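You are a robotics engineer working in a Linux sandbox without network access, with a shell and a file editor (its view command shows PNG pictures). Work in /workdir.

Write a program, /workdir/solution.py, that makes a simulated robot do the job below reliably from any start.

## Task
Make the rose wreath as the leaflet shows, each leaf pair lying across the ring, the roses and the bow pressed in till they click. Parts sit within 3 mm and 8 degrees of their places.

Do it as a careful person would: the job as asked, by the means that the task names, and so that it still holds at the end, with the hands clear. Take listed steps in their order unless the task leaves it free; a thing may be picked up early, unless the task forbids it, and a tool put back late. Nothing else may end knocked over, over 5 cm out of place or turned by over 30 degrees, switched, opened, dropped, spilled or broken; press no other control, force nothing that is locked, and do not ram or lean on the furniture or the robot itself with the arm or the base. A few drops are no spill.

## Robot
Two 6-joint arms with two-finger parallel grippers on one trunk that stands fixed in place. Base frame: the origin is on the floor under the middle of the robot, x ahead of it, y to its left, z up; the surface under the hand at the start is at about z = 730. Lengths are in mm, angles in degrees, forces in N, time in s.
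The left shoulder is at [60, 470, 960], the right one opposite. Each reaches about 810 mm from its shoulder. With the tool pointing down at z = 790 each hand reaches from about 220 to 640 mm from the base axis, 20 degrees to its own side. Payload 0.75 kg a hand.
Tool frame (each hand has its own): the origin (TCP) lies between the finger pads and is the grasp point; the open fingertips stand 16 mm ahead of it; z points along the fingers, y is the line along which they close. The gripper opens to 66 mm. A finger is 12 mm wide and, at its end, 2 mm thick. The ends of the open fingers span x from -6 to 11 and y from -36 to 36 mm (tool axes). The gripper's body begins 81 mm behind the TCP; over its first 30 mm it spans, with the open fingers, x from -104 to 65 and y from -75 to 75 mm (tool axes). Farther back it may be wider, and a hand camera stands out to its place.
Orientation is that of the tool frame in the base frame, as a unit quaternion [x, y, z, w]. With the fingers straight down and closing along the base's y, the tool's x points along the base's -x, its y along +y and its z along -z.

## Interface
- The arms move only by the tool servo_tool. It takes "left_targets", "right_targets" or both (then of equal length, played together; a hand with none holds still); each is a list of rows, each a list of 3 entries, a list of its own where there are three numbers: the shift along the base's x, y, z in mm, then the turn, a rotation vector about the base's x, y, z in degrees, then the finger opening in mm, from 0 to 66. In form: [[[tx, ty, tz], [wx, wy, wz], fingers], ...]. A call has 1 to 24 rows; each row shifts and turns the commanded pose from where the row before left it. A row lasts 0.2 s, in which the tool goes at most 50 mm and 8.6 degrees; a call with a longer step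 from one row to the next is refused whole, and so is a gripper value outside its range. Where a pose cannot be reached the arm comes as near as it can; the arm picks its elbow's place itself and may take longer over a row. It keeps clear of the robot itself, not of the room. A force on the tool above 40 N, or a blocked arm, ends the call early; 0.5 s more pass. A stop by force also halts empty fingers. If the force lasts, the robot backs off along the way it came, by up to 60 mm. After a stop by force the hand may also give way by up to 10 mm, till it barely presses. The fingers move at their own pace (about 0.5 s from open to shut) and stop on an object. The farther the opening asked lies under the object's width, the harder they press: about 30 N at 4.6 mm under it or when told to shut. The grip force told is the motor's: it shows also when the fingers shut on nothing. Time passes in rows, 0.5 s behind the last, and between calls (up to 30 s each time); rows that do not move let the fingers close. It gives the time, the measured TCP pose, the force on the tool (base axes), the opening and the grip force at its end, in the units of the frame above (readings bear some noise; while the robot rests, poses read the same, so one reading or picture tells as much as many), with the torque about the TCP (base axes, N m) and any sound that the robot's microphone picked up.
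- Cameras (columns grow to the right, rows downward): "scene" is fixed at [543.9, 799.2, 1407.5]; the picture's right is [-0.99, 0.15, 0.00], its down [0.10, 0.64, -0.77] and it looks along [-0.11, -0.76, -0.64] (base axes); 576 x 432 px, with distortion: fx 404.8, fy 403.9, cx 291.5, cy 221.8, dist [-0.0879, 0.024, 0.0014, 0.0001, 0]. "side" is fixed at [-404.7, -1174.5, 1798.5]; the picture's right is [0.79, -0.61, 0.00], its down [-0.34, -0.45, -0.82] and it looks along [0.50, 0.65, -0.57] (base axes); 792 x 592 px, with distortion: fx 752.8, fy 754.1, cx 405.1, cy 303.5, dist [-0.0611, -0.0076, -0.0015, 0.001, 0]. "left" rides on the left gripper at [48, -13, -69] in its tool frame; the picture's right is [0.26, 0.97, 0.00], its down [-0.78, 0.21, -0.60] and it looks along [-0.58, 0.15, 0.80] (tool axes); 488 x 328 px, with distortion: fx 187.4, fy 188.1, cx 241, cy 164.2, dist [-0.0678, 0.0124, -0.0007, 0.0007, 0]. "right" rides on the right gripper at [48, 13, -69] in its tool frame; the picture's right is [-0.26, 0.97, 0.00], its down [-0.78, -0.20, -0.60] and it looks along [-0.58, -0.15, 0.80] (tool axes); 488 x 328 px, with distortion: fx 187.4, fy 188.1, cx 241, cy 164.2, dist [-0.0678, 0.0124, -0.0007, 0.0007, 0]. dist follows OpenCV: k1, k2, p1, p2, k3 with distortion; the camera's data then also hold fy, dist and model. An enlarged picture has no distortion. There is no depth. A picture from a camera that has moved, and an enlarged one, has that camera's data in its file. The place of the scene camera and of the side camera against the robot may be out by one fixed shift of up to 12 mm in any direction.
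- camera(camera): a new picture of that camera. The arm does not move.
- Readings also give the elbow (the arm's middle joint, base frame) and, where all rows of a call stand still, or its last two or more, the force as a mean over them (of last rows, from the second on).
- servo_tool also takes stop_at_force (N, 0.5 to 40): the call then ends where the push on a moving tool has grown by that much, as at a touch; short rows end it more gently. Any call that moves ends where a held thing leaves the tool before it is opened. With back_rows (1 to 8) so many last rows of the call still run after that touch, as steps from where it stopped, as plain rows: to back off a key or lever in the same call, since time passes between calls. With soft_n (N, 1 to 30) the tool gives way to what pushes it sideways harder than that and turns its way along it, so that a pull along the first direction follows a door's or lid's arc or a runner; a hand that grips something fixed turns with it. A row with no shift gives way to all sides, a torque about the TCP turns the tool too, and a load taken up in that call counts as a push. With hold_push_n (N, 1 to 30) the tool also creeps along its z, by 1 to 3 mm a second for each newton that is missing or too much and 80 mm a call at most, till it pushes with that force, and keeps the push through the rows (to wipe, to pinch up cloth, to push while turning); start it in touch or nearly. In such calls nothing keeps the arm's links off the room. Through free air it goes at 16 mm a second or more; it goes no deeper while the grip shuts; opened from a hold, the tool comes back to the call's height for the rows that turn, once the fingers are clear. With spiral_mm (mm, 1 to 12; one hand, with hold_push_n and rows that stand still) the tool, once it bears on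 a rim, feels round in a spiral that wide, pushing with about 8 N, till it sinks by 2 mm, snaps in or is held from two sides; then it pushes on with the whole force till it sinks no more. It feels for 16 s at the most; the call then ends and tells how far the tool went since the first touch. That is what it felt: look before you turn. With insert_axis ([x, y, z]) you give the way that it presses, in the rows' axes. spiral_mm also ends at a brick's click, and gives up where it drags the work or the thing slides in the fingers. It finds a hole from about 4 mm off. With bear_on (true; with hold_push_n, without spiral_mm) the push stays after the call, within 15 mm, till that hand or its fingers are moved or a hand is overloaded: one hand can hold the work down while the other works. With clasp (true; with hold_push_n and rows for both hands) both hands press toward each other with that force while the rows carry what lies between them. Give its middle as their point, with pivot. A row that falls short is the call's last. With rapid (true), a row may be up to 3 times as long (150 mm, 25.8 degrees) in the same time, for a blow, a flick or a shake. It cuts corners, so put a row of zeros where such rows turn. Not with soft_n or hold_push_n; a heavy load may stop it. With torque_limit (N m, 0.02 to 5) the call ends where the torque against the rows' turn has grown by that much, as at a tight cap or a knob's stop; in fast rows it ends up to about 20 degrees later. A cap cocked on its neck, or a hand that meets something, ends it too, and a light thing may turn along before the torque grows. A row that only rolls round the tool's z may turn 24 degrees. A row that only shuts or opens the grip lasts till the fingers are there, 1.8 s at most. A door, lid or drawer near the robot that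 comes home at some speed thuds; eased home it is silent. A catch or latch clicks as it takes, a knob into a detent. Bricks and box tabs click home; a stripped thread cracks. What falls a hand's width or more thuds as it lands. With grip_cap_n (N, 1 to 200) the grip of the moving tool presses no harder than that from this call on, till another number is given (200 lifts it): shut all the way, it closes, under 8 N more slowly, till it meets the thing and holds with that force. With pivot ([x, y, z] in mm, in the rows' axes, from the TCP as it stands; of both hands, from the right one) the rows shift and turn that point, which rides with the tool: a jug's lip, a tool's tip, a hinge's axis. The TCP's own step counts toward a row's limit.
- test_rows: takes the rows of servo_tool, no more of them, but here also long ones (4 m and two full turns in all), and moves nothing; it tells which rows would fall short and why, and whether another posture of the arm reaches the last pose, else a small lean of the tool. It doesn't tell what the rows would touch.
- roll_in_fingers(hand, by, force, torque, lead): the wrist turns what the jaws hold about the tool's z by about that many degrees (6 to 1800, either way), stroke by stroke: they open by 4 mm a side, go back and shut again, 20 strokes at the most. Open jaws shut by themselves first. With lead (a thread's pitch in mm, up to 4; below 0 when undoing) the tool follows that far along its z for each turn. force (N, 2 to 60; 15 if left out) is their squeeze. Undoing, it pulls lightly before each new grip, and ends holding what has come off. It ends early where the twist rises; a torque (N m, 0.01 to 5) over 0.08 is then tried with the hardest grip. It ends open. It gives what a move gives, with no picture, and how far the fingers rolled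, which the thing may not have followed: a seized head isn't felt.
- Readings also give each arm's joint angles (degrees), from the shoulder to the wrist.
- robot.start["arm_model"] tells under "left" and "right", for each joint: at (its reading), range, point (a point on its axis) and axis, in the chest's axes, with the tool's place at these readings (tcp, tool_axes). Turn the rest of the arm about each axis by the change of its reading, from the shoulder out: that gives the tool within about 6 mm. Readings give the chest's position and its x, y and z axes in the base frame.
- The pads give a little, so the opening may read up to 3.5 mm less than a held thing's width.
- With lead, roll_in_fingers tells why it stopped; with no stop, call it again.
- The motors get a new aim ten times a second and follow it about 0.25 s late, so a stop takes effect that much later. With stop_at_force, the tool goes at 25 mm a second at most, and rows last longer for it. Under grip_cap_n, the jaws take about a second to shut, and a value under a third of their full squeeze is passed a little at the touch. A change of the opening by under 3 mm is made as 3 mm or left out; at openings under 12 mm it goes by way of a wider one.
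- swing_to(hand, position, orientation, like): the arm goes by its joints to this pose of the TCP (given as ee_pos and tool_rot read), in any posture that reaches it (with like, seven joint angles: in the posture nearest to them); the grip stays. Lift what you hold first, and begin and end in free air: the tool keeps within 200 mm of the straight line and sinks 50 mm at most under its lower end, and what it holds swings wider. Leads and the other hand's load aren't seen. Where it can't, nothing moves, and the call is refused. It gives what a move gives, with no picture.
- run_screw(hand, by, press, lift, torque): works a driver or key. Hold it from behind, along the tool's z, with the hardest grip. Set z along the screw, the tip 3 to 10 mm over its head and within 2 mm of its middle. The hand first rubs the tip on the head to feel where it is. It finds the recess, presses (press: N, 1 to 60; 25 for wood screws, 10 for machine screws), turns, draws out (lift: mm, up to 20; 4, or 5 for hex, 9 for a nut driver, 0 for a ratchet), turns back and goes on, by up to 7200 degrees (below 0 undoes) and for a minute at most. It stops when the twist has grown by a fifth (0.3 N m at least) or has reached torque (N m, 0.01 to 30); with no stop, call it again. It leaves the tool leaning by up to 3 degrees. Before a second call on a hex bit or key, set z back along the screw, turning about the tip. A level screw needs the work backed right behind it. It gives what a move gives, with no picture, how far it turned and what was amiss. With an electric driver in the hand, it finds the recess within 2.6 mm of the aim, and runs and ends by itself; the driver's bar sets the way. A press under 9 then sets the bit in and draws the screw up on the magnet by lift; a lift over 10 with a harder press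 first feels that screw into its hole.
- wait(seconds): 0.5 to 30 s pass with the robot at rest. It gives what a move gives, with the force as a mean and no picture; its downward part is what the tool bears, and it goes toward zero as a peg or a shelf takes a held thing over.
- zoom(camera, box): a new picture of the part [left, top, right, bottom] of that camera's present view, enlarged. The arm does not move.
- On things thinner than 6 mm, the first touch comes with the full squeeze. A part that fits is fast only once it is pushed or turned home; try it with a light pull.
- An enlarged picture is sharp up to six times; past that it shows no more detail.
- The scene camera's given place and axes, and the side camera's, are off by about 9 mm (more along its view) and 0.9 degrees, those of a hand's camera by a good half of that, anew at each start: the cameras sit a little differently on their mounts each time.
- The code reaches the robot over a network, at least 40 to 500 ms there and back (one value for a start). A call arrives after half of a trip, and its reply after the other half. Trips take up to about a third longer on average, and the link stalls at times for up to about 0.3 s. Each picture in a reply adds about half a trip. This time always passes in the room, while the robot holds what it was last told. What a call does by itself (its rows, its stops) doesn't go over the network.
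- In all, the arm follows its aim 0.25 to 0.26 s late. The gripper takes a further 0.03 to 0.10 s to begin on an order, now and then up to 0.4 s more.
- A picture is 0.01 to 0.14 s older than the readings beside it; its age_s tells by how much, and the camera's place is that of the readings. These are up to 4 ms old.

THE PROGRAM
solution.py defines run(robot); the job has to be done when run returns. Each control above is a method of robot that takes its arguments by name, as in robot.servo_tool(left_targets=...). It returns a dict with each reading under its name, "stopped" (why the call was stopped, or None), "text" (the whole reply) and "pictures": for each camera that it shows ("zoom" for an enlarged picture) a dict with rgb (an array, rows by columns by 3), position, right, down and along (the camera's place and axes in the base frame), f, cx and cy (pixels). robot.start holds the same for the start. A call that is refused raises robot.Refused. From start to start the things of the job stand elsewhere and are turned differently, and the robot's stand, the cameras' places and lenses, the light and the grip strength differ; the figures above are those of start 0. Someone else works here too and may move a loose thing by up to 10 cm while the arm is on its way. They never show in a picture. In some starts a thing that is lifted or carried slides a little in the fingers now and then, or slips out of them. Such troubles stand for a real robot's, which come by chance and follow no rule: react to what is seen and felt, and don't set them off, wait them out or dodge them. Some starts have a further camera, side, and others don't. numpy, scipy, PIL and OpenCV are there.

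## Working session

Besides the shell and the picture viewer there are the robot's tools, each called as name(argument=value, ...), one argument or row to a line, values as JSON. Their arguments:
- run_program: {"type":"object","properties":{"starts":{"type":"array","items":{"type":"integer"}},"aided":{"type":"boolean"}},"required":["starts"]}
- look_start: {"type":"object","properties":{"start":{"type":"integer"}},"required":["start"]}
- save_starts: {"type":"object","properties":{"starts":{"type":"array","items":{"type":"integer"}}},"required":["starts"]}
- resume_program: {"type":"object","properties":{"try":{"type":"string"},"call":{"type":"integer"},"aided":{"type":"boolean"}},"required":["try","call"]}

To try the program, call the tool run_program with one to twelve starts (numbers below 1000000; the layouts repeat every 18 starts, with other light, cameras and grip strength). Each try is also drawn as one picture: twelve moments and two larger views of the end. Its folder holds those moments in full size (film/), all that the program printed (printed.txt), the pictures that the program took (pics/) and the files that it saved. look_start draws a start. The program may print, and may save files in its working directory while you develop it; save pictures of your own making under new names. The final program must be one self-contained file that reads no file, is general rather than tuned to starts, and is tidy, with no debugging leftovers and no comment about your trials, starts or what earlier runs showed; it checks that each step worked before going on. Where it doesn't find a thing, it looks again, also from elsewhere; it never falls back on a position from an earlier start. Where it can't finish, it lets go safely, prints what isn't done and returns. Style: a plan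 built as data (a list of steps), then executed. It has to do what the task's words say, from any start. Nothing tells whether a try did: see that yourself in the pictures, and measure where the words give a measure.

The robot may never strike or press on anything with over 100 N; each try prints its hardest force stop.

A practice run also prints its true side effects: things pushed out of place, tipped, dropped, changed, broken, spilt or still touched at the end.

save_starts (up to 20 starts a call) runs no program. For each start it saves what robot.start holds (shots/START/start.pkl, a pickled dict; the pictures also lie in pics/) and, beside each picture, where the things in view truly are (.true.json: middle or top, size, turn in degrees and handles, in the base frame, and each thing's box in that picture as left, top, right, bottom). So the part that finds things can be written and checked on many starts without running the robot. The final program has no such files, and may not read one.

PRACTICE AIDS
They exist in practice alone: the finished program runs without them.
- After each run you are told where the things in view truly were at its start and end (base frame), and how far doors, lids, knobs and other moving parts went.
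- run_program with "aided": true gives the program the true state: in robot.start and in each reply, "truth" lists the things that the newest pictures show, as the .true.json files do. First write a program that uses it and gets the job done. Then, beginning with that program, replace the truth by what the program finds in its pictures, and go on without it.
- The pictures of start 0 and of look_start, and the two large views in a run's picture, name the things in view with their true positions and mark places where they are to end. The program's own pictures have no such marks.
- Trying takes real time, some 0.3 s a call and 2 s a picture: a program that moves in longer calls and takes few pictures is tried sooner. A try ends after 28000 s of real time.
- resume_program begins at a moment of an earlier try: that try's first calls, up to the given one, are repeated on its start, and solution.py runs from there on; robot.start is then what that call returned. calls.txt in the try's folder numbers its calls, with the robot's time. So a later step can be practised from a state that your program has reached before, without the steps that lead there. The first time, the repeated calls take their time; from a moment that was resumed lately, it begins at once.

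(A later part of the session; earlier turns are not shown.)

```bash
cd /workdir; cat src/20_silhouette.py src/25_parts.py src/45_bench.py
```

```text
# ---------------------------------------------------------------- silhouette fitting

class Mesh:
    """Quads made from patches (grid of points, closed round, label)."""

    def __init__(self, *patches):
        vertices, faces, labels, count = [], [], [], 0
        for points, closed, label in patches:
            rows, columns = points.shape[:2]
            i, j = np.mgrid[:rows - 1, :columns if closed else columns - 1]
            k = (j + 1) % columns
            quads = np.stack([i * columns + j, i * columns + k, (i + 1) * columns + k, (i + 1) * columns + j], -1)
            vertices.append(points.reshape(-1, 3))
            faces.append(quads.reshape(-1, 4) + count)
            labels.append(np.full(i.size, label))
            count += rows * columns
        self.vertices, self.faces, self.labels = map(np.concatenate, (vertices, faces, labels))
        u, v = grid(*[np.linspace(0, 1, 4)] * 2).T
        blend = np.c_[(1 - u) * (1 - v), u * (1 - v), u * v, (1 - u) * v]
        self.surface = (blend @ self.vertices[self.faces]).reshape(-1, 3)


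def draw(view, points, faces):
    """For each pixel the number (from 1) of the nearest face, and each face's depth."""
    corners = np.clip(np.round(view.pixels(points) * 16), -1e6, 1e6).astype(np.int32)[faces]
    depths = points[faces, 2]
    depth, ahead = depths.mean(1), depths.min(1) > 3
    numbers = np.zeros(view.rgb.shape[:2], np.uint16)
    for i in np.argsort(-depth):
        if ahead[i]:
            cv2.fillConvexPoly(numbers, corners[i], int(i) + 1, 8, 4)
    return numbers, depth


def outline(view, points, mesh, labels):
    """Per label: pixels on the mesh's visible outline, their outward normals and their faces."""
    numbers, depth = draw(view, points, mesh.faces)
    label_at, depth = np.r_[0, mesh.labels][numbers], np.r_[np.inf, depth]
    height, width = numbers.shape
    for label in labels:
        curves, _ = cv2.findContours((label_at == label).astype(np.uint8), cv2.RETR_LIST, cv2.CHAIN_APPROX_NONE)
        curves = [curve[:, 0] for curve in curves if len(curve) > 12]
        if not curves:
            continue
        at = np.concatenate([c[::3] for c in curves])
        smooth = np.concatenate([(c + np.roll(c, 1, 0) + np.roll(c, -1, 0))[::3] / 3 for c in curves])
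        tangent = np.concatenate([(np.roll(c, -3, 0) - np.roll(c, 3, 0))[::3] for c in curves])
        length = np.linalg.norm(tangent, axis=1)
        keep = (length > 3.5) & (at.min(1) > 3) & (at[:, 0] < width - 4) & (at[:, 1] < height - 4)
        at, smooth = at[keep], smooth[keep]
        normal = tangent[keep, ::-1] * [-1, 1] / length[keep, None]
        inside, outside = tuple(at.T[::-1]), tuple(np.round(at + 2.5 * normal).astype(int).T[::-1])
        keep = (depth[numbers[outside]] > depth[numbers[inside]] - 1) & (label_at[outside] != label)
        if label != FINGER:
            keep &= ~view.hidden[inside]
        if keep.any():
            yield label, smooth[keep], normal[keep], numbers[inside][keep].astype(int) - 1


def find_edges(view, label, at, normal, reach):
    """How far along each normal the material ends, and how clearly."""
    steps = np.arange(-reach - 5, reach + 6, dtype=np.float32)
    line = (at[:, None] + steps[None, :, None] * normal[:, None]).astype(np.float32)

    def drops(image, kernel):
        profile = cv2.remap(image, line, None, cv2.INTER_LINEAR, borderMode=cv2.BORDER_REPLICATE)
        return np.lib.stride_tricks.sliding_window_view(profile, 7, axis=1) @ kernel

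    drop = drops(view.score(label), np.array([2, 3, 4, 0, -4, -3, -2]) / 9)
    change = np.linalg.norm(drops(view.balanced, np.array([0, 1, 2, 0, -2, -1, 0]) / 3), axis=-1)
    steps, rows = steps[3:-3], np.arange(len(at))
    rough = np.argmax(drop * np.exp(-0.5 * (steps / reach) ** 2), 1)
    best = np.clip(np.argmax(change * np.exp(-0.5 * ((steps - steps[rough, None]) / 2) ** 2), 1), 1, len(steps) - 2)
    before, peak, after = change[rows, best - 1], change[rows, best], change[rows, best + 1]
    fine = np.clip((before - after) / 2 / np.minimum(before - 2 * peak + after, -1e-6), -1, 1)
    return steps[best] + fine, drop[rows, rough]


def fit_outline(views, mesh, labels, place, spread, reaches):
    """Finds the parameters x for which place(x, view), the mesh in camera axes, lies on the pictures' edges.

    spread is how far from zero each may be expected. Gives x and the share of the outline found.
    """
    spread = np.asarray(spread, float)
    x = np.zeros(len(spread))
    for reach in reaches:
        slopes, gaps, weights = [], [], []
        for view in views:
            points = place(x, view)
            motion = np.stack([place(x + step, view) - points for step in 0.01 * np.eye(len(x))], -1) / 0.01
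            for label, at, normal, face in outline(view, points, mesh, labels):
                gap, drop = find_edges(view, label, at, normal, reach)
                corners = mesh.faces[face]
                sideways = np.c_[normal, -(normal * (at - view.centre)).sum(1) / view.f]
                sideways *= view.f / points[corners, 2].mean(1)[:, None]
                slopes.append(np.einsum("ni,nik->nk", sideways, motion[corners].mean(1)))
                gaps.append(gap)
                weights.append(np.clip(drop / 0.2 - 1, 0, 1))
        if not slopes:
            return x, 0.0
        slope, gap, weight = map(np.concatenate, (slopes, gaps, weights))
        step, scale = np.zeros(len(x)), max(reach / 4, 1.0)
        for slack in (2, 2, 1, 1, 1, 1):
            trust = weight / (1 + ((gap - slope @ step) / (scale * slack)) ** 2) / (4 * scale ** 2)
            stiffness = slope.T @ (slope * trust[:, None]) + np.diag(spread ** -2)
            step = np.linalg.solve(stiffness, slope.T @ (trust * gap) - x / spread ** 2)
        x += step
    found = weight / (1 + ((gap - slope @ step) / 2) ** 4)
    return x, float(found.sum() / (len(found) + 10))


# ---------------------------------------------------------------- the parts' shapes
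# A part's origin is the tip of its stem, z runs up the stem, x along the blades or the bow's loops.

def lathe(profile, label, count=20):
    profile = np.array(profile, float)
    return circle(count) * profile[:, 0, None, None] + profile[:, 1, None, None] * UP, True, label


def stem_patch():
    return lathe([(0, 0), (1.45, 0), (2.9, 2), (2.9, 5), (2.9, 8), (2.9, 11), (2.9, 13.3)], STEM, 12)


def leaf_mesh():
    t = np.linspace(0, 1, 15)
    half_width = CubicSpline(np.array([0, 1, 2, 4, 6, 8, 10, 12]) / 12, [4, 7.4, 9.6, 11.45, 10.9, 8.6, 4.95, 0])(t)
    y = half_width[:, None] * [-1, -0.5, 0, 0.5, 1, 1, 0.5, 0, -0.5, -1]
    z = CubicSpline([0, 0.5, 1], [15.4, 19.75, 20.6])(t)[:, None] + 0.01 * y * y + 0.08 * np.abs(y) - np.repeat([0, 0.85], 5)
    blade = np.stack([4 + 36 * t[:, None] + 0 * y, y, z], -1)
    bud = [(2.9, 13.2), (6.5, 13.2), (6.5, 16), (6.55, 19), (6.55, 22), (6.55, 25), (6.55, 27), (6.05, 29), (5.3, 30.9),
           (3, 32.8), (0, 33)]
    return Mesh(stem_patch(), lathe(bud, BUD), (blade, True, BLADE), (blade * [-1, -1, 1], True, BLADE))


def rose_mesh(label):
    def whorl(radius, height, notch, dip, foot, bulge, phase):
        off_middle = (wrap(np.arange(40) * 9.0, 72) / 36) ** 2
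        t = np.linspace(0, 1, 5)[:, None] ** 0.7
        r = foot + (radius - notch * off_middle - foot) * (t + bulge * t * (1 - t))
        z = 17.6 + (height - dip * off_middle - 17.6) * t
        return circle(40, phase) * r[..., None] + z[..., None] * UP, True, label

    return Mesh(stem_patch(), lathe([(2.9, 13), (6, 13), (9.5, 13), (11.1, 17.6)], STEM),
                lathe([(0, 17.7), (6, 17.7), (13, 17.6)], label),
                whorl(22.7, 30.2, 2.4, 3.05, 13.05, 0.11, 0), whorl(18.8, 34.5, 1.25, 2.65, 9.05, 0.36, 33),
                lathe([(16, 35), (12, 37), (8.3, 38.9), (4, 38.9), (0, 38.9)], label))


def bow_mesh():
    square = circle(24) / ((np.abs(circle(24)) ** 8).sum(1) ** 0.125)[:, None]
    knot = np.array([square * [6.9 - inset, 8.7 - inset * (1.26 if inset > 3 else 1), 0] + z * UP for z, inset in (
        (13.6, 4), (13.6, 1.5), (14.05, 0.45), (15.1, 0), (19, 0), (24, 0), (29, 0), (33.4, 0), (34.45, 0.45),
        (34.9, 1.5), (34.9, 4), (34.9, 6.9))])
    t, across = np.linspace(0, np.pi, 23)[:, None], np.linspace(-1, 1, 5)
    out = np.abs(np.sin(t))
    loop = np.stack([4 + 28.4 * out + 0 * across, across * (4.35 + 9.65 * out),
                     29.6 + 8.05 * np.cos(t) * (0.26 + out ** 1.27) + 0 * across], -1)
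    t = np.linspace(0, 1, 10)[:, None] * [0.97, 0.93, 0.88, 0.98, 1.1]
    tail = np.stack([across * (3.5 + 2.85 * t), -37 * t, 25.6 - 8.2 * t + t * (1 - t)], -1) @ about_z(25.2).T + [1.9, -6, 0]
    return Mesh(stem_patch(), (knot, True, GOLD), *[(patch * [side, 1, 1], False, GOLD) for patch in (loop, tail) for side in (1, -1)])


RING_MESH = Mesh(lathe([(79, -16), (79, 2), (121, 2), (121, -16)], FOAM, 48))
SETTING_PITCHES = (-35, -29, -22, -14, -6, 2, 10, 17, 24, 30, 35, 40, 44, 48)
TURNING_PITCHES = (-150, -135, -120, -105, -90, -70, -50, 55, 70, 90, 105, 120, 135, 150, 180)


@dataclass(eq=False)
class Pinch:
    """A way to hold a part between the fingertips."""

    width: float        # across the gripped faces
    opening: float      # of the fingers on their way in
    least: float        # opening under which they have lost the part
    force: float
    narrowest: float = 0.0  # opening down to which they must stay clear of blades, loops and tails
    heights: tuple = ()     # up the stem, the best first
    spins: range = ()       # turns of the hand round the stem at which the grip is firm
    pitches: tuple = SETTING_PITCHES + TURNING_PITCHES
    rolls: tuple = (0,)     # sideways leans of the hand that the closing fingers put right
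    cost: float = 0.0


@dataclass(eq=False)
class Kind:
    """A kind of part: its shape and colours, how it may lie, and how it is held and set."""

    name: str
    mesh: Mesh
    colours: tuple
    symmetry: int       # degrees round the stem after which it looks the same
    middle: np.ndarray
    rests: tuple        # tilt and heading of "up" in the part's frame, for each way it can lie
    stops: tuple        # the rests in which it may be put down on the way, each with its cost
    pinches: tuple
    room: float         # that it needs round it when it is put down
    handles: tuple      # points at which it may be snatched out of a tight place
    wings: tuple        # points at which it may be pushed round in its hole
    turns: tuple        # of its x from the ring's radius, at which it is to sit
    clicks: bool

    @property
    def crown(self):
        """The middle of its top."""
        points = self.mesh.vertices
        return points[np.hypot(points[:, 0], points[:, 1]) < 4, 2].max() * UP

    def toppling_cost(self, up):
        """How unlikely it is to fall right way up from the attitude in which up, in its own frame, is this."""
        if self.symmetry < 360:
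            return np.interp(angle_between(up, UP), (60, 85, 100, 180), (0, 2, 9, 10))
        return np.interp(angle_between(up, leaning(*self.stops[0][:2])[2]), (25, 55, 75, 180), (0, 2, 7, 10))


def rose_kind(name, label):
    return Kind(name, rose_mesh(label), (label,), 72, 28 * UP,
                rests=((0, 0), (55, 0), (55, 36), (115, 0), (166, 0)), stops=((55, 0, 0), (55, 36, 0), (0, 0, 5)),
                pinches=(Pinch(44, 62, 22, 10, 50, (27,), range(0, 360, 36)),), room=52, handles=((0, 0, 26),),
                wings=(), turns=tuple(range(0, 360, 8)), clicks=True)


BY_THE_STEM = Pinch(5.8, 20, 1.5, 22, 3, (6, 5, 4), range(0, 360, 30),
                    pitches=(-150, -135, -120, -90, 90, 120, 135, 150, 180), rolls=(0, -15, 15), cost=2)
LEAF = Kind("leaf pair", leaf_mesh(), (BLADE, BUD), 180, 21 * UP,
            rests=((0, 0), (47, 90), (65, 90), (95, 90), (123, 90), (160, 0)), stops=((0, 0, 0), (65, 90, 1)),
            pinches=(Pinch(13, 29, 3.2, 22, 7, (24.5, 25.5, 26.5, 27.5, 28.5, 29.5), range(0, 360, 15)), BY_THE_STEM),
            room=54, handles=((0, 0, 24), (20, 0, 19.5), (-20, 0, 19.5)), wings=((27, 0, 20.5), (-27, 0, 20.5)),
            turns=(0, 180), clicks=False)
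PINK_ROSE, RED_ROSE = rose_kind("pink rose", PINK), rose_kind("red rose", RED)
BOW = Kind("bow", bow_mesh(), (GOLD,), 360, 27 * UP,
           rests=((0, 0), (23, 90), (41, -7), (41, -173), (67, -90), (180, 0)), stops=((23, 90, 0), (0, 0, 1.5)),
           pinches=(Pinch(17.4, 36, 4.4, 22, 22, (31, 32, 33, 34, 16), range(0, 360, 180), rolls=(0, -10, 10, -20, 20)),
                    BY_THE_STEM),
           room=62, handles=((0, 0, 27), (22, 0, 29.6), (-22, 0, 29.6)), wings=((24, 0, 31), (-24, 0, 31)),
           turns=(90,), clicks=True)
KINDS, ROSES = (LEAF, PINK_ROSE, RED_ROSE, BOW), (PINK_ROSE, RED_ROSE)


def leaning(tilt, bearing):
    """The rotation of a part that rests so."""
    return turn(np.cross(circle(1, bearing)[0], UP) * tilt)


def refine_pose(kind, pose, views, shift, swing, spin, reaches=(24, 16, 10, 6, 4, 3)):
    """Fits a part's pose to pictures. shift (mm), swing and spin (degrees) tell how far off the guess may be.

    Gives the pose and the share of the outline found.
    """
    def moved(x):
        return pose.nudged(np.r_[x[:3], pose.R @ x[3:]], kind.middle)

    def place(x, view):
        return view.camera.local(moved(x).place(kind.mesh.vertices))

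    spread = np.r_[np.broadcast_to(shift, 3), swing, swing, spin]
    x, found = fit_outline(views, kind.mesh, kind.colours + (STEM,), place, spread, reaches)
    return moved(x), found
# ---------------------------------------------------------------- room for the hands

# In the ring's frame: x from, x to, y from, y to, top.
FIXTURES = ((-167, 157, -402, 402, BOARD_TOP), (-136, 82, -240, -210, RING_TOP), (-136, 20, -355, -325, RING_TOP),
            (-121, 81, 260, 290, RING_TOP), (-121, 81, 340, 370, RING_TOP), (-121, -89, 184, 216, RING_TOP))
LEAFLET_FOOT, LEAFLET_HALF_WIDTH, LEAFLET_RISE = 165.0, 230.0, 1.73
PARTS_TOP = 779.0
PLATFORM_FRONT, PLATFORM_TOP = 195.0, 838.0


class Relief:
    """Heights over a level grid, to tell how far a hand stays above things."""

    def __init__(self, frame, half, step, floor):
        self.frame, self.half, self.step = frame, np.array(half), step
        self.x, self.y = np.meshgrid(*(np.arange(-h, h + step / 2, step) for h in half), indexing="ij")
        self.heights = np.full(self.x.shape, floor, np.float32)

    def cells(self, points):
        at = np.round((self.frame.local(points)[..., :2] + self.half) / self.step).astype(int)
        return tuple(np.moveaxis(np.clip(at, 0, np.array(self.heights.shape) - 1), -1, 0))

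    def add(self, points):
        np.maximum.at(self.heights, self.cells(points), points[:, 2])

    def widen(self, margin):
        size = 2 * round(margin / self.step) + 1
        self.heights = cv2.dilate(self.heights, cv2.getStructuringElement(cv2.MORPH_ELLIPSE, (size, size)))
        return self

    def gaps(self, points):
        return points[..., 2] - self.heights[self.cells(points)]

    def gap(self, points):
        return float(self.gaps(points).min())


def bench_relief(ring, things=()):
    """The table, the board with its holders, the ring, the leaflet, the robot's platform and other things."""
    relief = Relief(ring, (400, 700), 2.0, TABLE_TOP)
    x, y, heights = relief.x, relief.y, relief.heights
    for x0, x1, y0, y1, top in FIXTURES:
        heights[(x0 <= x) & (x <= x1) & (y0 <= y) & (y <= y1)] = top
    heights[np.abs(np.hypot(x, y) - HOLE_CIRCLE) <= RING_RADII[1] - HOLE_CIRCLE] = RING_TOP
    leaflet = (x > LEAFLET_FOOT) & (np.abs(y) < LEAFLET_HALF_WIDTH)
    heights[leaflet] = np.minimum(TABLE_TOP + LEAFLET_RISE * (x[leaflet] - LEAFLET_FOOT + 5), 1005)
    heights[ring.place(np.stack([x, y, 0 * x], -1))[..., 0] < PLATFORM_FRONT] = PLATFORM_TOP
    for points in things:
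        relief.add(points)
    return relief.widen(4)


@lru_cache(maxsize=None)
def hand_points(opening=WIDE_OPEN, closing=0):
    """Points of the fingers' sweep between two openings, the gripper's body, the camera and the wrist."""
    points = []
    for z in (16, 13, 10, 6, 1, -5, -12, -19, -38, -58):
        x0, x1, inner, outer = finger_section(z)
        across = np.linspace(closing / 2 + inner, opening / 2 + outer, 6)
        points.append(grid(np.linspace(x0, x1, 4), np.r_[-across, across], [z]))
    body = grid(np.linspace(-104, 65, 14), np.linspace(-75, 75, 13), [-81])
    rims = grid([-104, 65], np.linspace(-75, 75, 13), [-96, -111])
    camera = grid([30, 48, 64], np.linspace(-32, 32, 6), [-60])
    wrist = [55 * circle(12) + z * UP for z in (-150, -210)]
    return np.vstack([*points, body, rims, camera, *wrist])


def in_sight(relief, camera, point):
    """Whether nothing stands between the camera and the neighbourhood of the point."""
    length = np.linalg.norm(camera - point)
    return relief.gap(point + np.arange(70, length, 4)[:, None] * (camera - point) / length) > 4


def vantage(arm, relief, point, distance, swing, tilt):
    """A pose in reach and clear of things from which the camera sees the point, as near as may be to the one asked."""
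    options = sorted(((more_tilt, farther, share) for more_tilt in (0, -12, 10, -24, 20, 30, 40) for farther in (0, 40, 90, 160)
                      for share in (1, 0.5, 0)), key=lambda option: abs(option[0]) / 10 + option[1] / 30 + 3 * (1 - option[2]))
    for more_tilt, farther, share in options:
        pose = arm.viewpoint(point, distance + farther, arm.azimuth(point) + share * swing, tilt + more_tilt)
        if (arm.margin(pose) > 5 and pose.p[2] > PARTS_TOP + 40 and relief.gap(pose.place(hand_points())) > 20
                and in_sight(relief, (pose @ arm.mount).p, point)):
            return pose
    raise Setback(f"the {arm.side} hand has no place from which to look at {np.round(point)}")
```

```bash
cd /workdir; cat src/60_finding.py src/70_planning.py
```

```text
# ---------------------------------------------------------------- finding the loose parts

SIGHT_LEVEL, MOSAIC_STEP = 757.0, 2.0
VIEW_PAIRS = (((30, 25), (-30, 5)), ((-55, 20), (45, 0)), ((75, 15), (0, -12)), ((-80, 10), (10, 35)))
USUAL_AREA = {LEAF: 1200, PINK_ROSE: 1600, RED_ROSE: 1600, BOW: 2400}


@dataclass(eq=False)
class Sighting:
    """A patch of a part's colour on the table: its points, at the height of the part's top."""

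    kind: Kind
    footprint: np.ndarray

    @property
    def point(self):
        return np.r_[self.footprint.mean(0)[:2], SIGHT_LEVEL]

    def aim(self, number):
        """Where to look for the part: at the middle first, then toward one edge or another."""
        edge = self.footprint[np.argmax(self.footprint @ circle(1, 137 * number)[0])]
        return self.point + 0.5 * (number > 0) * (edge - self.point) * [1, 1, 0]

    @property
    def share(self):
        return len(self.footprint) * MOSAIC_STEP ** 2 / USUAL_AREA[self.kind]


def colour_mosaics(views, world, off_ring):
    """For each kind, how much these points look like it, each in the view that sees it most steeply."""
    mosaics, steepest = np.zeros((len(KINDS),) + off_ring.shape, np.float32), np.full(off_ring.shape, 0.45)
    for view in views:
        values = np.array([view.sample(view.score(kind.colours[0]), world)[0] for kind in KINDS])
        buds, seen = view.sample(view.score(BUD), world)
        values[KINDS.index(LEAF)] = np.maximum(values[KINDS.index(LEAF)], off_ring * buds)
        steepness = seen * (view.camera.p[2] - SIGHT_LEVEL) / np.linalg.norm(world - view.camera.p, axis=-1)
        mosaics, steepest = np.where(steepness > steepest, values, mosaics), np.maximum(steepest, steepness)
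    return mosaics


def spot_parts(views, ring, seated):
    """The patches that may be loose parts."""
    x, y = np.meshgrid(np.arange(-240, 260, MOSAIC_STEP), np.arange(-570, 570, MOSAIC_STEP), indexing="ij")
    world = ring.place(np.stack([x, y, 0 * x + SIGHT_LEVEL - ring.p[2]], -1))
    searched = ((x < LEAFLET_FOOT) | (np.abs(y) > LEAFLET_HALF_WIDTH + 15)) & (world[..., 0] > PLATFORM_FRONT + 20)
    mosaics = colour_mosaics(views, world, np.abs(np.hypot(x, y) - HOLE_CIRCLE) > 34)
    prevailing = np.argmax([cv2.GaussianBlur(mosaic, (0, 0), 4) * (0.7 if kind is PINK_ROSE else 1)
                            for kind, mosaic in zip(KINDS, mosaics)], axis=0)
    loop = ring.place(grid(np.arange(122, 146, 3), np.arange(-12, 13, 3), [0]))
    sightings = []
    for index, kind in enumerate(KINDS):
        alike = ROSES if kind in ROSES else (kind,)
        free = np.ones(x.shape, np.uint8)
        for points in [pose.place(kind.mesh.vertices) for other, pose in seated if other in alike] + [loop] * (kind in ROSES):
            free[tuple(np.round((ring.local(points)[:, :2] - [x[0, 0], y[0, 0]]) / MOSAIC_STEP).astype(int).T)] = 0
        mask = cv2.erode(free, np.ones((13, 13))) * ((mosaics[index] > 0.5) & (prevailing == index) & searched)
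        mask = cv2.morphologyEx(mask, cv2.MORPH_OPEN, np.ones((2, 2)))
        count, numbers = cv2.connectedComponents(cv2.dilate(mask, cv2.getStructuringElement(cv2.MORPH_ELLIPSE, (11, 11))))
        rise = PARTS_TOP - 6 * (kind is LEAF) - SIGHT_LEVEL
        sightings += [Sighting(kind, world[(numbers == number) & (mask > 0)] + rise * UP) for number in range(1, count)]
    return [sighting for sighting in sightings if 0.12 < sighting.share < 5]


def postures(kind):
    """The rests in which a part may be found, each with its rotations."""
    for tilt, bearing in kind.rests:
        for yaw in range(0, kind.symmetry if tilt % 180 == 0 else 360, 20):
            yield (tilt, bearing), about_z(yaw) @ leaning(tilt, bearing)


def silhouettes(view, kind, pose):
    """For each of the part's colours, the pixels that it covers."""
    numbers, _ = draw(view, view.camera.local(pose.place(kind.mesh.vertices)), kind.mesh.faces)
    return np.array([np.r_[False, kind.mesh.labels == label][numbers] for label in kind.colours], np.float32)


def covered(view, mesh, pose):
    numbers, _ = draw(view, view.camera.local(pose.place(mesh.vertices)), mesh.faces)
    return cv2.dilate((numbers > 0).astype(np.uint8), np.ones((9, 9))) > 0


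def evidence(view, kind, ring, seated):
    """For each of the kind's colours and each pixel: from 1 (that colour) to -1 (another one).

    It is 0 behind the fingers, and where the ring or a seated part accounts for the colour.
    """
    known = np.any([view.hidden] + [covered(view, other.mesh, pose) for other, pose in seated], axis=0)
    signs = [np.minimum(2 * view.score(label) - 1, ~(known | (label == BUD) & covered(view, RING_MESH, ring)))
             for label in kind.colours]
    return np.array(signs, np.float32) * ~view.hidden


def has_own_colour(kind, pose, views):
    """Whether the part's colour prevails over those of the other kinds inside its outline."""
    amounts = np.zeros(len(KINDS))
    for view in views:
        inside = silhouettes(view, kind, pose).any(0) & ~view.hidden
        amounts += [np.max([view.score(label) for label in other.colours], axis=0)[inside].sum() for other in KINDS]
    return KINDS[np.argmax(amounts)] is kind


def rough_poses(kind, point, views, signs):
    """The poses near the point in which the part best covers its colours: the few best, and the best of each rest."""
    def coarse(image, border):
        return np.pad(cv2.resize(image, None, fx=0.25, fy=0.25, interpolation=cv2.INTER_AREA), border)

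    search, rim = 34, 3
    middles = point * [1, 1, 0] + grid(np.arange(-42, 43, 2), np.arange(-42, 43, 2), np.arange(738, 790, 3))
    shifts = [np.round((view.project(middles) - view.project(point)) / 4).astype(int).clip(-search, search) for view in views]
    images = [[coarse(image, search + rim) for image in sign] for sign in signs]
    guesses = []
    for rest, R in postures(kind):
        total = 0
        for view, layers, (across, down) in zip(views, images, (shift.T + search for shift in shifts)):
            for image, shape in zip(layers, silhouettes(view, kind, Pose(point - R @ kind.middle, R))):
                shape = coarse(shape, rim)
                template = 1.5 * shape - 0.5 * cv2.dilate(shape, np.ones((5, 5)))
                total = total + cv2.matchTemplate(image, template, cv2.TM_CCORR)[down, across]
        guesses.append((total.max(), rest, Pose(middles[np.argmax(total)] - R @ kind.middle, R)))
    guesses.sort(key=lambda guess: -guess[0])
    return [pose for rank, (_, rest, pose) in enumerate(guesses)
            if rank < 6 or all(rest != other for _, other, _ in guesses[:rank])]


def recognise(kind, point, views, ring, seated):
    """The pose of the loose part that the views show near the point, and the share of its outline found."""
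    signs = [evidence(view, kind, ring, seated) for view in views]
    fits = []
    for guess in rough_poses(kind, point, views, signs):
        pose, found = refine_pose(kind, guess, views, 5, 6, 12, (14, 10, 6, 4, 3))
        if all(np.linalg.norm(pose.place(kind.middle) - at.place(other.middle)) > 10 for other, at in seated):
            fits.append((pose, found, sum((silhouettes(view, kind, pose) * sign).sum() for view, sign in zip(views, signs))))
    if not fits:
        return None, 0.0
    fullest = max(max(cover for _, _, cover in fits), 1)
    return max(fits, key=lambda fit: fit[1] + 0.5 * fit[2] / fullest)[:2]


def survey_views(arm, ring, aside):
    """Pictures of the arm's side of the table; aside moves the viewpoints for a second look."""
    views, relief = [], bench_relief(ring)
    for ahead in (110, -20, -150):
        point = ring.place([ahead, (320 + aside) * arm.sign, 0])
        point[0] = max(point[0] + aside / 4, PLATFORM_FRONT + 65)
        try:
            arm.travel(vantage(arm, relief, point, 320, -arm.azimuth(point), 0))
            views.append(arm.look())
        except Setback as trouble:
            print(f"  a view is left out: {trouble}")
    return views


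def two_views(arm, relief, point, number):
    """Pictures of the point from two sides; each number gives other ones."""
    views = []
    arm.grip = WIDE_OPEN
    for swing, tilt in VIEW_PAIRS[number % len(VIEW_PAIRS)]:
        arm.travel(vantage(arm, relief, point, 165, swing, tilt))
        views.append(arm.look_at(point, 130))
    return views


# ---------------------------------------------------------------- choosing grasps, places and lookouts

PINCH_POINT, FINGERTIP = np.array([2.0, 0.0, 11.0]), np.array([2.5, 0.0, 16.0])
STEM_LENGTH, RELEASE_PLAY = 13.0, 9.0


@dataclass(eq=False)
class Grasp:
    """The tool's pose in a part's frame: as it comes in, and once the fingers have closed."""

    cost: float
    pinch: Pinch
    open: Pose
    closed: Pose


@dataclass(eq=False)
class Place:
    """Where a part is to go: its pose there, and the hole's number if it is one."""

    pose: Pose
    hole: int = None
    cost: float = 0.0
    topples: bool = False


@dataclass(eq=False)
class Route:
    """Which arm takes a part how, and where to."""

    cost: float
    arm: Arm
    grasp: Grasp
    place: Place = None


def cheapest_first(options):
    return sorted((option for option in options if option.cost < np.inf), key=lambda option: option.cost)


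def fingers_meet(points, narrowest, widest, margin):
    """Whether the fingers, between two openings, come within the margin of any of these points of the tool's frame."""
    x, y, z = points.T
    x0, x1, inner, outer = finger_section(z)
    return np.any((z < 16 + margin) & (x0 - margin < x) & (x < x1 + margin)
                  & (narrowest / 2 + inner - margin < np.abs(y)) & (np.abs(y) < widest / 2 + outer + margin))


def pinch_grasps(kind, pinch):
    """The ways to pinch a part so without the fingers meeting the rest of it."""
    frail = kind.mesh.surface[np.linalg.norm(kind.mesh.surface[:, :2], axis=1) > pinch.width / 2 + 1]
    fits = sorted((abs(height - pinch.heights[0]) / 4 + (1.5 - margin) / 2, height, margin)
                  for height in pinch.heights for margin in (1.5, 1.0, 0.4))
    for spin, pitch in grid(pinch.spins, pinch.pitches):
        R = tool_axes(spin, pitch)
        for cost, height, margin in fits:
            closed = Pose(height * UP - R @ PINCH_POINT, R)
            if not fingers_meet(closed.local(frail), pinch.narrowest, pinch.opening, margin):
                cost += pinch.cost + 0.5 * (kind is LEAF) * np.sin(np.radians(spin)) ** 2
                for roll in pinch.rolls:
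                    rolled = closed.nudged(np.r_[0, 0, 0, roll * circle(1, spin)[0]], PINCH_POINT)
                    yield Grasp(cost + (roll / 12) ** 2, pinch, rolled, closed)
                break


@lru_cache(maxsize=None)
def grasps(kind):
    return [grasp for pinch in kind.pinches for grasp in pinch_grasps(kind, pinch)]


def between_fingers(kind, tool, margin=0):
    """The points of a part that the closing fingers would meet, in the tool's frame; tool is in the part's frame."""
    points = tool.local(kind.mesh.surface)
    x, _, z = points.T
    x0, x1, _, _ = finger_section(z)
    return points[(z < 16 + margin) & (x0 - margin < x) & (x < x1 + margin)]


def centred(tool, points):
    """The tool's pose shifted so that these points of its frame lie midway between the fingers."""
    return tool.shifted(tool.R[:, 1] * (points[:, 1].min() + points[:, 1].max()) / 2)


def straddles(kind, degrees):
    """Grasps astride a blade or loop in which the closing fingers turn the part by degrees."""
    options = []
    for wing in kind.wings:
        for half, spin, pitch in grid((0, 180), range(-45, 46, 15), SETTING_PITCHES):
            R = tool_axes(half + spin, pitch)
            tool = Pose(wing - R @ PINCH_POINT, R)
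            met = between_fingers(kind, tool)
            lever, width = np.linalg.norm(tool.place(met)[:, :2], axis=1).min(), round(np.ptp(met[:, 1]))
            before = Pose(R=about_z(degrees)) @ centred(tool, met)
            opening = round(2 * np.abs(between_fingers(kind, before)[:, 1]).max() + 9)
            if lever > 11 and opening < WIDE_OPEN:
                cost = (spin / 30) ** 2 + max(18 - lever, 0) / 4
                options.append(Grasp(cost, Pinch(width, opening, width, 0), before, centred(tool, met)))
    return options


def strain(arm, relief, tool, pinch, opening):
    """How hard it is for the arm to work at this pose: 0 is easy, infinity impossible."""
    lean = np.degrees(np.arccos(np.clip(-tool.axis[2], -1, 1)))
    margin = arm.margin(tool) if lean < 65 else 0
    if margin > 0:
        margin = min(margin, arm.margin(tool.backed(45)) + 2, arm.margin(tool.shifted(60 * UP)) + 2)
    if margin <= 0:
        return np.inf
    gap = relief.gap(tool.place(hand_points(opening, max(pinch.least, 0))))
    if gap < (-2 if tool.p[2] > RING_TOP + 15 else 1):
        return np.inf
    return ((max(16 - margin, 0) / 10) ** 2 + max(3 - margin, 0) + (max(8 - gap, 0) / 6) ** 2 + max(2 - gap, 0) / 2
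            + (lean / 35) ** 2)


def picking_strain(arm, relief, pose, grasp):
    return strain(arm, relief, pose @ grasp.open, grasp.pinch, grasp.pinch.opening)


def best_place(arm, relief, pinch, tool, places, limit=np.inf):
    """The cost and the place to which the arm can best bring a part; tool is the hand's pose in the part's frame."""
    best = limit, None
    for place in cheapest_first(places):
        if place.cost >= best[0]:
            break
        cost = place.cost + strain(arm, relief, (place.pose @ tool).shifted(2 * UP), pinch, pinch.width + RELEASE_PLAY)
        if cost < best[0]:
            best = cost, place
    return best


def in_range(arms, point):
    return [arm for arm in arms if np.linalg.norm(point - arm.shoulder) < 820]


def ways_to_pick(arms, relief, pose, choices):
    """Routes, as yet without a place, for those of the grasps that an arm can make on the part at this pose."""
    return cheapest_first(Route(grasp.cost + picking_strain(arm, relief, pose, grasp), arm, grasp)
                          for arm in in_range(arms, pose.p) for grasp in choices)


def snatch(kind, R, handle, depth):
    """The grasp that closes on all there is of a part across this point, which lies depth mm ahead of the TCP.

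    It is the dearer the more the part bulges beside the fingers; None if the part is too wide there.
    """
    tool = Pose(handle - R @ [2, 0, depth], R)
    gripped, beside = between_fingers(kind, tool, 1), between_fingers(kind, tool, 6)
    if len(gripped) == 0 or np.ptp(gripped[:, 1]) > 50:
        return None
    width, tool = round(np.ptp(gripped[:, 1])), centred(tool, gripped)
    cost = min(np.ptp(beside[:, 1]) - width, 12) / 3 + ((depth - 11) / 4) ** 2 + np.linalg.norm(handle - kind.middle) / 10
    return Grasp(cost, Pinch(width, width + 12, 0.5 * width - 7, 10), tool, tool)


def ways_to_snatch(arms, relief, kind, pose):
    """Routes, as yet without a place, that take hold of the part anyhow, only to get it out of where it lies."""
    routes = []
    for arm in in_range(arms, pose.p):
        for lean, roll, depth in grid((0, 15, 30, 45), range(0, 360, 15), (11, 14, 17)):
            R = pose.R.T @ tool_axes(arm.azimuth(pose.p), lean) @ about_z(roll)
            routes += [Route(grasp.cost + picking_strain(arm, relief, pose, grasp), arm, grasp)
                       for grasp in (snatch(kind, R, np.array(handle), depth) for handle in kind.handles) if grasp]
    return cheapest_first(routes)


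def best_route(picks, relief, places, limit):
    """The easiest way to take a part to one of the places, if there is one under the cost limit."""
    best, least = None, min((place.cost for place in places), default=np.inf)
    for pick in picks:
        if pick.cost + least >= limit:
            break
        more, place = best_place(pick.arm, relief, pick.grasp.pinch, pick.grasp.closed, places, limit - pick.cost)
        if place is not None:
            best, limit = Route(pick.cost + more, pick.arm, pick.grasp, place), pick.cost + more
    return best


def hole_mouth(ring, hole):
    return ring.place(HOLE_CIRCLE * circle(HOLE_COUNT)[hole])


def seats(ring, kind, hole):
    foot = hole_mouth(ring, hole) - STEM_LENGTH * UP
    return [Place(Pose(foot, ring.R @ about_z(hole * 360 / HOLE_COUNT + spin)), hole) for spin in kind.turns]


def free_spot(arms, relief, ring, room):
    """Among the spots of the board with about so much room round them, the one that both arms reach best."""
    spots = ring.place(grid(np.arange(-150, 136, 15), np.arange(-200, 201, 10), [BOARD_TOP - RING_TOP]))
    free = cv2.distanceTransform((relief.heights <= BOARD_TOP).astype(np.uint8), cv2.DIST_L2, 3) * relief.step
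    far = np.max([np.linalg.norm((spots - arm.shoulder)[:, :2], axis=1) for arm in arms], axis=0)
    cramped = np.maximum(room - free[relief.cells(spots)], 0)
    near_base, near_edge = np.maximum(PLATFORM_FRONT + 130 - spots[:, 0], 0), ring.local(spots)[:, 0] < -140
    return spots[np.argmin(far + 3 * cramped + cramped ** 2 + 1.5 * near_base + 25 * near_edge)]


def resting(kind, spot, R):
    """The pose of a part that is turned so and touches the board with its middle over the spot."""
    return Pose(spot - (R @ kind.middle) * [1, 1, 0] - (kind.mesh.vertices @ R[2]).min() * UP, R)


def stopovers(arms, relief, kind, spot, goals, toll):
    """Ways to rest a part on the spot; each costs the toll and what it then takes to bring the part to a goal."""
    endings = cheapest_first(Route(grasp.cost + best_place(arm, relief, grasp.pinch, grasp.closed, goals)[0], arm, grasp)
                             for arm in arms for grasp in grasps(kind))

    def onward(pose):
        best = 14.0
        for ending in endings:
            if ending.cost >= best:
                break
            best = min(best, ending.cost + picking_strain(ending.arm, relief, pose, ending.grasp))
        return best

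    places = []
    for tilt, bearing, risk in kind.stops:
        poses = [resting(kind, spot, about_z(yaw) @ leaning(tilt, bearing)) for yaw in range(0, 360, 20)]
        costs = np.array([onward(pose) for pose in poses])
        costs = toll + risk + 0.6 * costs + 0.2 * (np.roll(costs, 1) + np.roll(costs, -1))
        places += [Place(pose @ Pose(R=about_z(spin)), cost=cost) for pose, cost in zip(poses, costs)
                   for spin in range(0, 360 if tilt else 1, kind.symmetry)]
    return places


def toppling_places(kind, spot, tool):
    """Ways to let a part topple onto the spot, best from little height and right way up.

    tool is the hand's pose in the part's frame.
    """
    places = []
    for lean in (0, 15, -15, 30, -30, 40, -40, 48, -48, 55, -55):
        lying = resting(kind, spot, tool_axes(0, lean) @ tool.R.T).shifted(-spot)
        cost = kind.toppling_cost(lying.R[2])
        places += [Place(Pose(spot + drop * UP, about_z(yaw)) @ lying, cost=cost + drop / 8, topples=True)
                   for yaw, drop in grid(range(0, 360, 30), (2, 10, 25))]
    return places


def toppling_route(picks, relief, kind, spot, limit):
    """The easiest way to take a part and let it topple onto the spot, if there is one under the cost limit."""
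    best = None
    for pick in picks:
        if pick.cost >= limit:
            break
        route = best_route([pick], relief, toppling_places(kind, spot, pick.grasp.closed), limit)
        if route:
            best, limit = route, route.cost
    return best


def way_out(ring, relief, overhangs, part, hand):
    """The level shift that takes a held part out from under those that are seated, lest it lift the ring.

    overhangs, part and hand are their points.
    """
    roof = Relief(ring, (200, 200), 2.0, 0)
    for points in overhangs:
        roof.add(points)
    roof.widen(2)

    def cost(shift):
        caught, rubbing = roof.gaps(part + shift) < -2, relief.gaps(np.vstack([part, hand]) + shift) < -3
        return 400 * caught.mean() + 10 * caught.any() + 200 * rubbing.mean() + np.linalg.norm(shift) / 4

    if roof.gap(part) >= -2:
        return np.zeros(3)
    return min((distance * way for distance in range(0, 33, 4) for way in circle(16)), key=cost)


def pressing_pose(arm, relief, point):
    """An upright and easy pose in which the fingertips bear on the point, and the point of the tool that does."""
    options = []
    for lean in range(0, 55, 3):
        R = tool_axes(arm.azimuth(point), lean)
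        edge = FINGERTIP + [min(lean / 2.3, 4.8), 0, 0]
        tool = Pose(point - R @ edge, R)
        margin = min(arm.margin(tool), arm.margin(tool.backed(30)) + 2)
        if margin > 1 and relief.gap(tool.place(hand_points(8.0))) > -3:
            options.append((lean / 30 + (max(13 - margin, 0) / 8) ** 2, lean, tool, edge))
    if not options:
        raise Setback(f"the {arm.side} hand cannot press at {np.round(point)}")
    return min(options)[2:]


def lookout(observer, relief, tool, part, point, things):
    """A pose from which the observer sees the point under a part that the other hand, at this tool pose, holds.

    part and things are points that may be in the way.
    """
    hand = tool.place(hand_points())
    others, blockers = cKDTree(hand), np.vstack([hand, part, *things]) - point
    best = (np.inf, None)
    for swing, elevation, distance in grid(np.arange(-75, 76, 15), (30, 24, 36, 42), (330, 380, 440, 520)):
        azimuth = observer.azimuth(point) + swing
        pose = observer.viewpoint(point, distance, azimuth, 60 - elevation, gaze=30)
        sight = (pose @ observer.mount).p - point
        sight /= np.linalg.norm(sight)
        cost = distance / 200 + abs(elevation - 30) / 20 + (swing / 80) ** 2 + 0.6 * abs(sight @ tool.R[:, 0])
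        if cost >= best[0] or observer.margin(pose) < 5:
            continue
        own = pose.place(hand_points())
        along = blockers @ sight
        clear = np.linalg.norm(blockers - along[:, None] * sight, axis=1)[along > 8].min()
        cost += max(9 - clear, 0) / 2
        if (cost < best[0] and relief.gap(own) > 22 and in_sight(relief, (pose @ observer.mount).p, point)
                and others.query(own[::3])[0].min() > 55):
            best = (cost, pose)
    if best[1] is None:
        raise Setback(f"the {observer.side} hand has no place from which to watch")
    return best[1]
```

```bash
cd /workdir; cat src/80_handling.py; cat dev/torture.py
```

```text
# ---------------------------------------------------------------- taking, setting and pressing a part

PECK_LEADS = (0, 0, 0, 1.2, -1.2, 0, 0, 2, -2, 0, 1, -1, 0, 2.8, -2.8, 0, 1.5, -1.5)
PRESS_FORCES, PRESS_LEADS = (5, 10, 14, 17, 20, 23, 27), (0, 2, -1.5, 3.5, 0, 1, -3, 2.5)


def settle(arm, tool, tolerance, pace=8.0, tries=5):
    """Moves till the fingertips are within the tolerance of where this tool pose has them."""
    for _ in range(tries):
        if arm.move(tool, pace):
            raise Setback(f"the {arm.side} hand was stopped on its way")
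        miss = np.linalg.norm(arm.pose().place(FINGERTIP) - tool.place(FINGERTIP))
        if miss < tolerance:
            return
    if miss > tolerance + 2.5:
        raise Setback(f"the {arm.side} hand stays {miss:.0f} mm off its aim")


class Hold:
    """A part in the fingers: its pose in the tool's frame, and how much more the foam is squashed than they tell.

    offset leads from where the holding arm reckons the part to where the other arm's camera sees it.
    """

    def __init__(self, arm, kind, pinch, held):
        self.arm, self.kind, self.pinch, self.held = arm, kind, pinch, held
        self.squash, self.offset, self.depth_doubt = 0.0, np.zeros(3), 2.5

    @property
    def pose(self):
        return (self.arm.pose() @ self.held).shifted(self.offset)

    @property
    def filled(self):
        return self.arm.opening > self.pinch.least

    def tool_for(self, pose):
        return pose.shifted(-self.offset) @ self.held.inverse()

    def shape(self, held, squash):
        points, middle = held.place(self.kind.mesh.vertices), held.place(self.kind.middle)
        points[:, 1] = middle[1] + (points[:, 1] - middle[1]) * (min((self.arm.opening + 1.5) / self.pinch.width, 1) - squash)
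        return points

    def fit(self, own, side, guess, slack):
        tool, middle = self.arm.pose(), self.kind.middle

        def offset(x):
            return self.offset if side is None else self.offset + side.camera.R @ x[7:]

        def place(x, view):
            points = self.shape(guess.nudged(x, middle), self.squash + x[6] / 20)
            return self.arm.mount.local(points) if view is own else view.camera.local(tool.place(points) + offset(x))

        spread = np.r_[slack * np.array([2, 1, 2, 3, 6, 3]), 2, [] if side is None else [2.5, 2.5, self.depth_doubt]]
        x, found = fit_outline([own] if side is None else [own, side], self.kind.mesh, self.kind.colours + (STEM,),
                               place, spread, (24, 16, 10, 6, 4, 3))
        return found, guess.nudged(x, middle), self.squash + x[6] / 20, offset(x)

    def sight(self, side=None, guesses=()):
        """Measures the part afresh in the hand's own camera, and in a view from the side if there is one."""
        own = self.arm.look_at((self.arm.pose() @ self.held).place(self.kind.middle), 100)
        if side is not None:
            side.hide_fingers(self.arm.pose().shifted(self.offset), self.arm.opening)
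        fits = [self.fit(own, side, guess, 1.0) for guess in (self.held, *guesses)]
        if max(fit[0] for fit in fits) < 0.6:
            slips = ([0, 0, 6, 0, 0, 0], [6, 0, 0, 0, 0, 0], [-6, 0, 0, 0, 0, 0], [0, 0, 0, 0, 22, 0], [0, 0, 0, 0, -22, 0])
            fits += [self.fit(own, side, self.held.nudged(np.array(slip), self.kind.middle), 2.0) for slip in slips]
        found, held, squash, offset = max(fits, key=lambda fit: fit[0])
        if found < 0.35 or not self.filled:
            raise Setback(f"the {self.kind.name} is not in the fingers as it should be")
        self.held, self.squash, self.offset = held, squash, offset
        if side is not None:
            self.depth_doubt = 0.2

    def bring(self, goal, height, pace=4.0, touching=False):
        """Moves the stem's tip to this height over the goal; the hand only turns if the part is clearly askew."""
        goal, here = goal.shifted(height * UP), self.pose
        if touching or np.linalg.norm(turn_of(goal.R @ here.R.T)) < 2:
            goal = Pose(goal.p, here.R)
        stopped = self.arm.move(self.tool_for(goal), pace, touching=touching)
        if stopped:
            raise Setback(f"the {self.kind.name} could not be brought to its place: {stopped}")

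    def twist(self, degrees, sink=0.0):
        """Turns the part round the upright through its stem's tip, and lowers it."""
        here = self.pose
        self.arm.move(self.tool_for(Pose(here.p - sink * UP, about_z(degrees) @ here.R)), 2.5, touching=True)

    def release(self):
        """Opens the fingers by degrees, so that the part can settle between them, and draws the hand back."""
        openings = self.pinch.width + np.array([1.5, 1.5, 1.5, 5, 5, RELEASE_PLAY])
        self.arm.relax()
        self.arm.grip = float(openings[-1])
        self.arm.run_rows([[[0, 0, 0], [0, 0, 0], float(opening)] for opening in openings])
        self.arm.move(self.arm.pose().backed(32), pace=6)


def approach(route, kind, pose):
    """Brings the open fingers round the part at this pose, with a last look on the way. Gives its pose as seen then."""
    arm, tool = route.arm, route.grasp.open
    arm.grip = route.grasp.pinch.opening
    arm.travel((pose @ tool).backed(55))
    settle(arm, (pose @ tool).backed(24), 3.0)
    pose, found = refine_pose(kind, pose, [arm.look_at(pose.place(kind.middle), 115)], 3, 1.5, 3)
    if found < 0.45:
        raise Setback(f"the {kind.name} is no longer where it was seen")
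    settle(arm, (pose @ tool).backed(7), 2.0, pace=5)
    settle(arm, pose @ tool, 1.5, pace=4)
    return pose


def grip(route, kind, pose):
    """Closes the fingers on the part at this pose."""
    arm, pinch = route.arm, route.grasp.pinch
    pose = approach(route, kind, pose)
    arm.set_grip(0, rows=8, grip_cap_n=pinch.force)
    hold = Hold(arm, kind, pinch, arm.pose().inverse() @ pose)
    if not hold.filled:
        hold.release()
        raise Setback(f"the {kind.name} got away from the closing fingers")
    return hold


def push_round(route, kind, pose, degrees):
    """Turns a part in its hole by closing the fingers on a blade or loop, without a squeeze. Gives its likely pose."""
    arm, goal = route.arm, heading(pose.R[:, 0]) + degrees
    pose = approach(route, kind, pose)
    pose, _ = refine_pose(kind, pose, [arm.look_at(pose.place(kind.middle), 115)], (2, 2, 1), 1, 3)
    pose = Pose(pose.p, about_z(goal - heading(pose.R[:, 0])) @ pose.R)
    met = between_fingers(kind, pose.inverse() @ arm.pose())
    if len(met):
        arm.set_grip(np.clip(np.ptp(met[:, 1]) - 0.5, 13, arm.grip), rows=3)
        arm.set_grip(route.grasp.pinch.opening)
    arm.move(arm.pose().backed(32), pace=6)
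    return pose


def twist_round(route, kind, pose, degrees):
    """Turns a part in its hole with the hand that grips it. Gives the pose that it should then have."""
    hold = grip(route, kind, pose)
    try:
        hold.sight()
        hold.twist(wrap(heading(pose.R[:, 0]) + degrees - heading(hold.pose.R[:, 0])))
        return Pose(pose.p, about_z(heading(hold.pose.R[:, 0])))
    finally:
        hold.release()


def feed_stem(hold, observer, goal):
    """Feeds the stem into the hole in light pecks, each aimed by the observer's camera.

    goal is the part's pose with its tip in the hole's mouth; gives it as the observer has seen it.
    The camera tells distance least well, so a peck that lands on the ring corrects it, and later pecks vary it.
    """
    hold.bring(goal, 11, pace=8)
    trend = np.zeros(3)
    for peck, lead in enumerate(PECK_LEADS):
        side = observer.look_at(goal.p + 12 * UP, 85)
        eyelet = find_eyelet(side, goal.p, 5 if peck else 12)
        if eyelet is not None:
            goal = Pose(side.on_level(eyelet, RING_TOP), goal.R)
        elif peck == 0:
            raise Setback("the hole is not where it was")
        aim = goal.shifted(lead * circle(1, heading(goal.p - side.camera.p))[0])
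        hold.sight(side)
        if np.linalg.norm((hold.pose.p - aim.p)[:2]) > 2 or np.linalg.norm(turn_of(aim.R @ hold.pose.R.T)) > 3:
            hold.bring(aim, 6)
        sunk = -np.inf
        for depth in (4.5, 7.5, 10.5, 13):
            hold.bring(aim.shifted(-trend), -depth, pace=2.5, touching=True)
            side = observer.look_at(goal.p + 12 * UP, 85)
            hold.sight(side)
            before, sunk = sunk, RING_TOP - hold.pose.p[2]
            if sunk > 3.8:
                return goal
            aside = np.linalg.norm((hold.pose.p - aim.p)[:2])
            if sunk < before + 0.4 or sunk < 0.4 and (aside > 1.3 or hold.arm.force[2] > 3.5):
                break
        trend = np.clip(trend + 0.4 * (hold.pose.p - aim.p) * [1, 1, 0], -1.5, 1.5)
        correction = side.on_level(side.project(hold.pose.p), RING_TOP + 0.3) - hold.pose.p
        hold.offset = hold.offset + 0.6 * correction / max(np.linalg.norm(correction) / 2, 1)
        hold.bring(goal, 7)
    raise Setback(f"the stem of the {hold.kind.name} does not find the hole")


def plumb(hold, observer, pose):
    """Holds the part upright just over the pose, by the observer's camera."""
    hold.bring(pose, 10, pace=8)
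    for height in (5, 4):
        hold.sight(observer.look_at(pose.p + 16 * UP, 90))
        hold.bring(pose, height)


def press(arm, relief, kind, pose, lead):
    """Presses straight down on a part's top with the fingertips, harder and harder till it clicks. Tells if it did.

    lead moves the fingertips so many mm away from the arm's base.
    """
    tool, edge = pressing_pose(arm, relief, pose.place(kind.crown))
    arm.grip = kind.pinches[0].opening
    if angle_between(arm.pose().axis, tool.axis) > 25 or np.linalg.norm(arm.pose().p - tool.p) > 60:
        arm.travel(tool.backed(30))
    settle(arm, tool.backed(22), 3.0)
    pose, found = refine_pose(kind, pose, [arm.look_at(pose.place(kind.middle), 115)], (3, 3, 1.5), 1.5, 4)
    if found < 0.4:
        raise Setback(f"the {kind.name} is no longer where it was set")
    top, heard = pose.place(kind.crown) + lead * circle(1, arm.azimuth(pose.p))[0], arm.link.clicks
    tool, against = tool.shifted(top - tool.place(edge)), np.zeros(3)
    arm.grip = 8.0
    settle(arm, tool.shifted(7 * UP), 1.5, pace=4)
    arm.move(tool, pace=3, touching=True)
    for force in PRESS_FORCES if kind.clicks else (3,):
        drift = arm.pose().place(edge) - top
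        against = np.clip(against - drift * [0.8, 0.8, 0], -8, 8)
        if drift[2] < -8 or arm.bear(tool.shifted(against + drift * UP), edge, -force * UP) or arm.link.clicks > heard:
            break
    arm.bear(tool, edge, 0 * UP)
    arm.move(tool.shifted(6 * UP), pace=4, touching=True)
    arm.grip = kind.pinches[0].opening
    arm.move(tool.shifted(12 * UP).backed(18), pace=8)
    return arm.link.clicks > heard


G.drops={LEAF:[0,0,0,1,0,1,0,1,0,1],PINK_ROSE:[1,1,0,1,1,0,1,0,1],RED_ROSE:[1,0,1,1],BOW:[1,1,1]}
_seat=Workshop.seat
def seat(s,hole):
    hold=s.hold; todo=G.drops[hold.kind]
    if not todo or not todo.pop(0): return _seat(s,hole)
    if not hasattr(G,'rng'): G.rng=np.random.default_rng(int(abs(s.link.start['left_ee_pos'][0])*10))
    rng=G.rng; sign=-1 if hold.kind is LEAF else 1
    for _ in range(100):
        at=circle(1,rng.uniform(0,360))[0]*125*np.sqrt(rng.random()) if rng.random()<0.5 else np.array([rng.uniform(-130,110),sign*rng.uniform(120,400),0])
        p=s.ring.place(at); p[2]=787
        _,place=best_place(hold.arm,s.relief(),hold.pinch,hold.held.inverse(),[Place(Pose(p,about_z(a))) for a in range(0,360,20)])
        if place: break
    hold.arm.travel(hold.tool_for(place.pose),pace=25)
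    s.hold=None; hold.arm.set_grip(hold.pinch.opening,rows=4)
    print('  setback: DROPPED on purpose at %s'%at[:2].round()); s.recover()
Workshop.seat=seat
```

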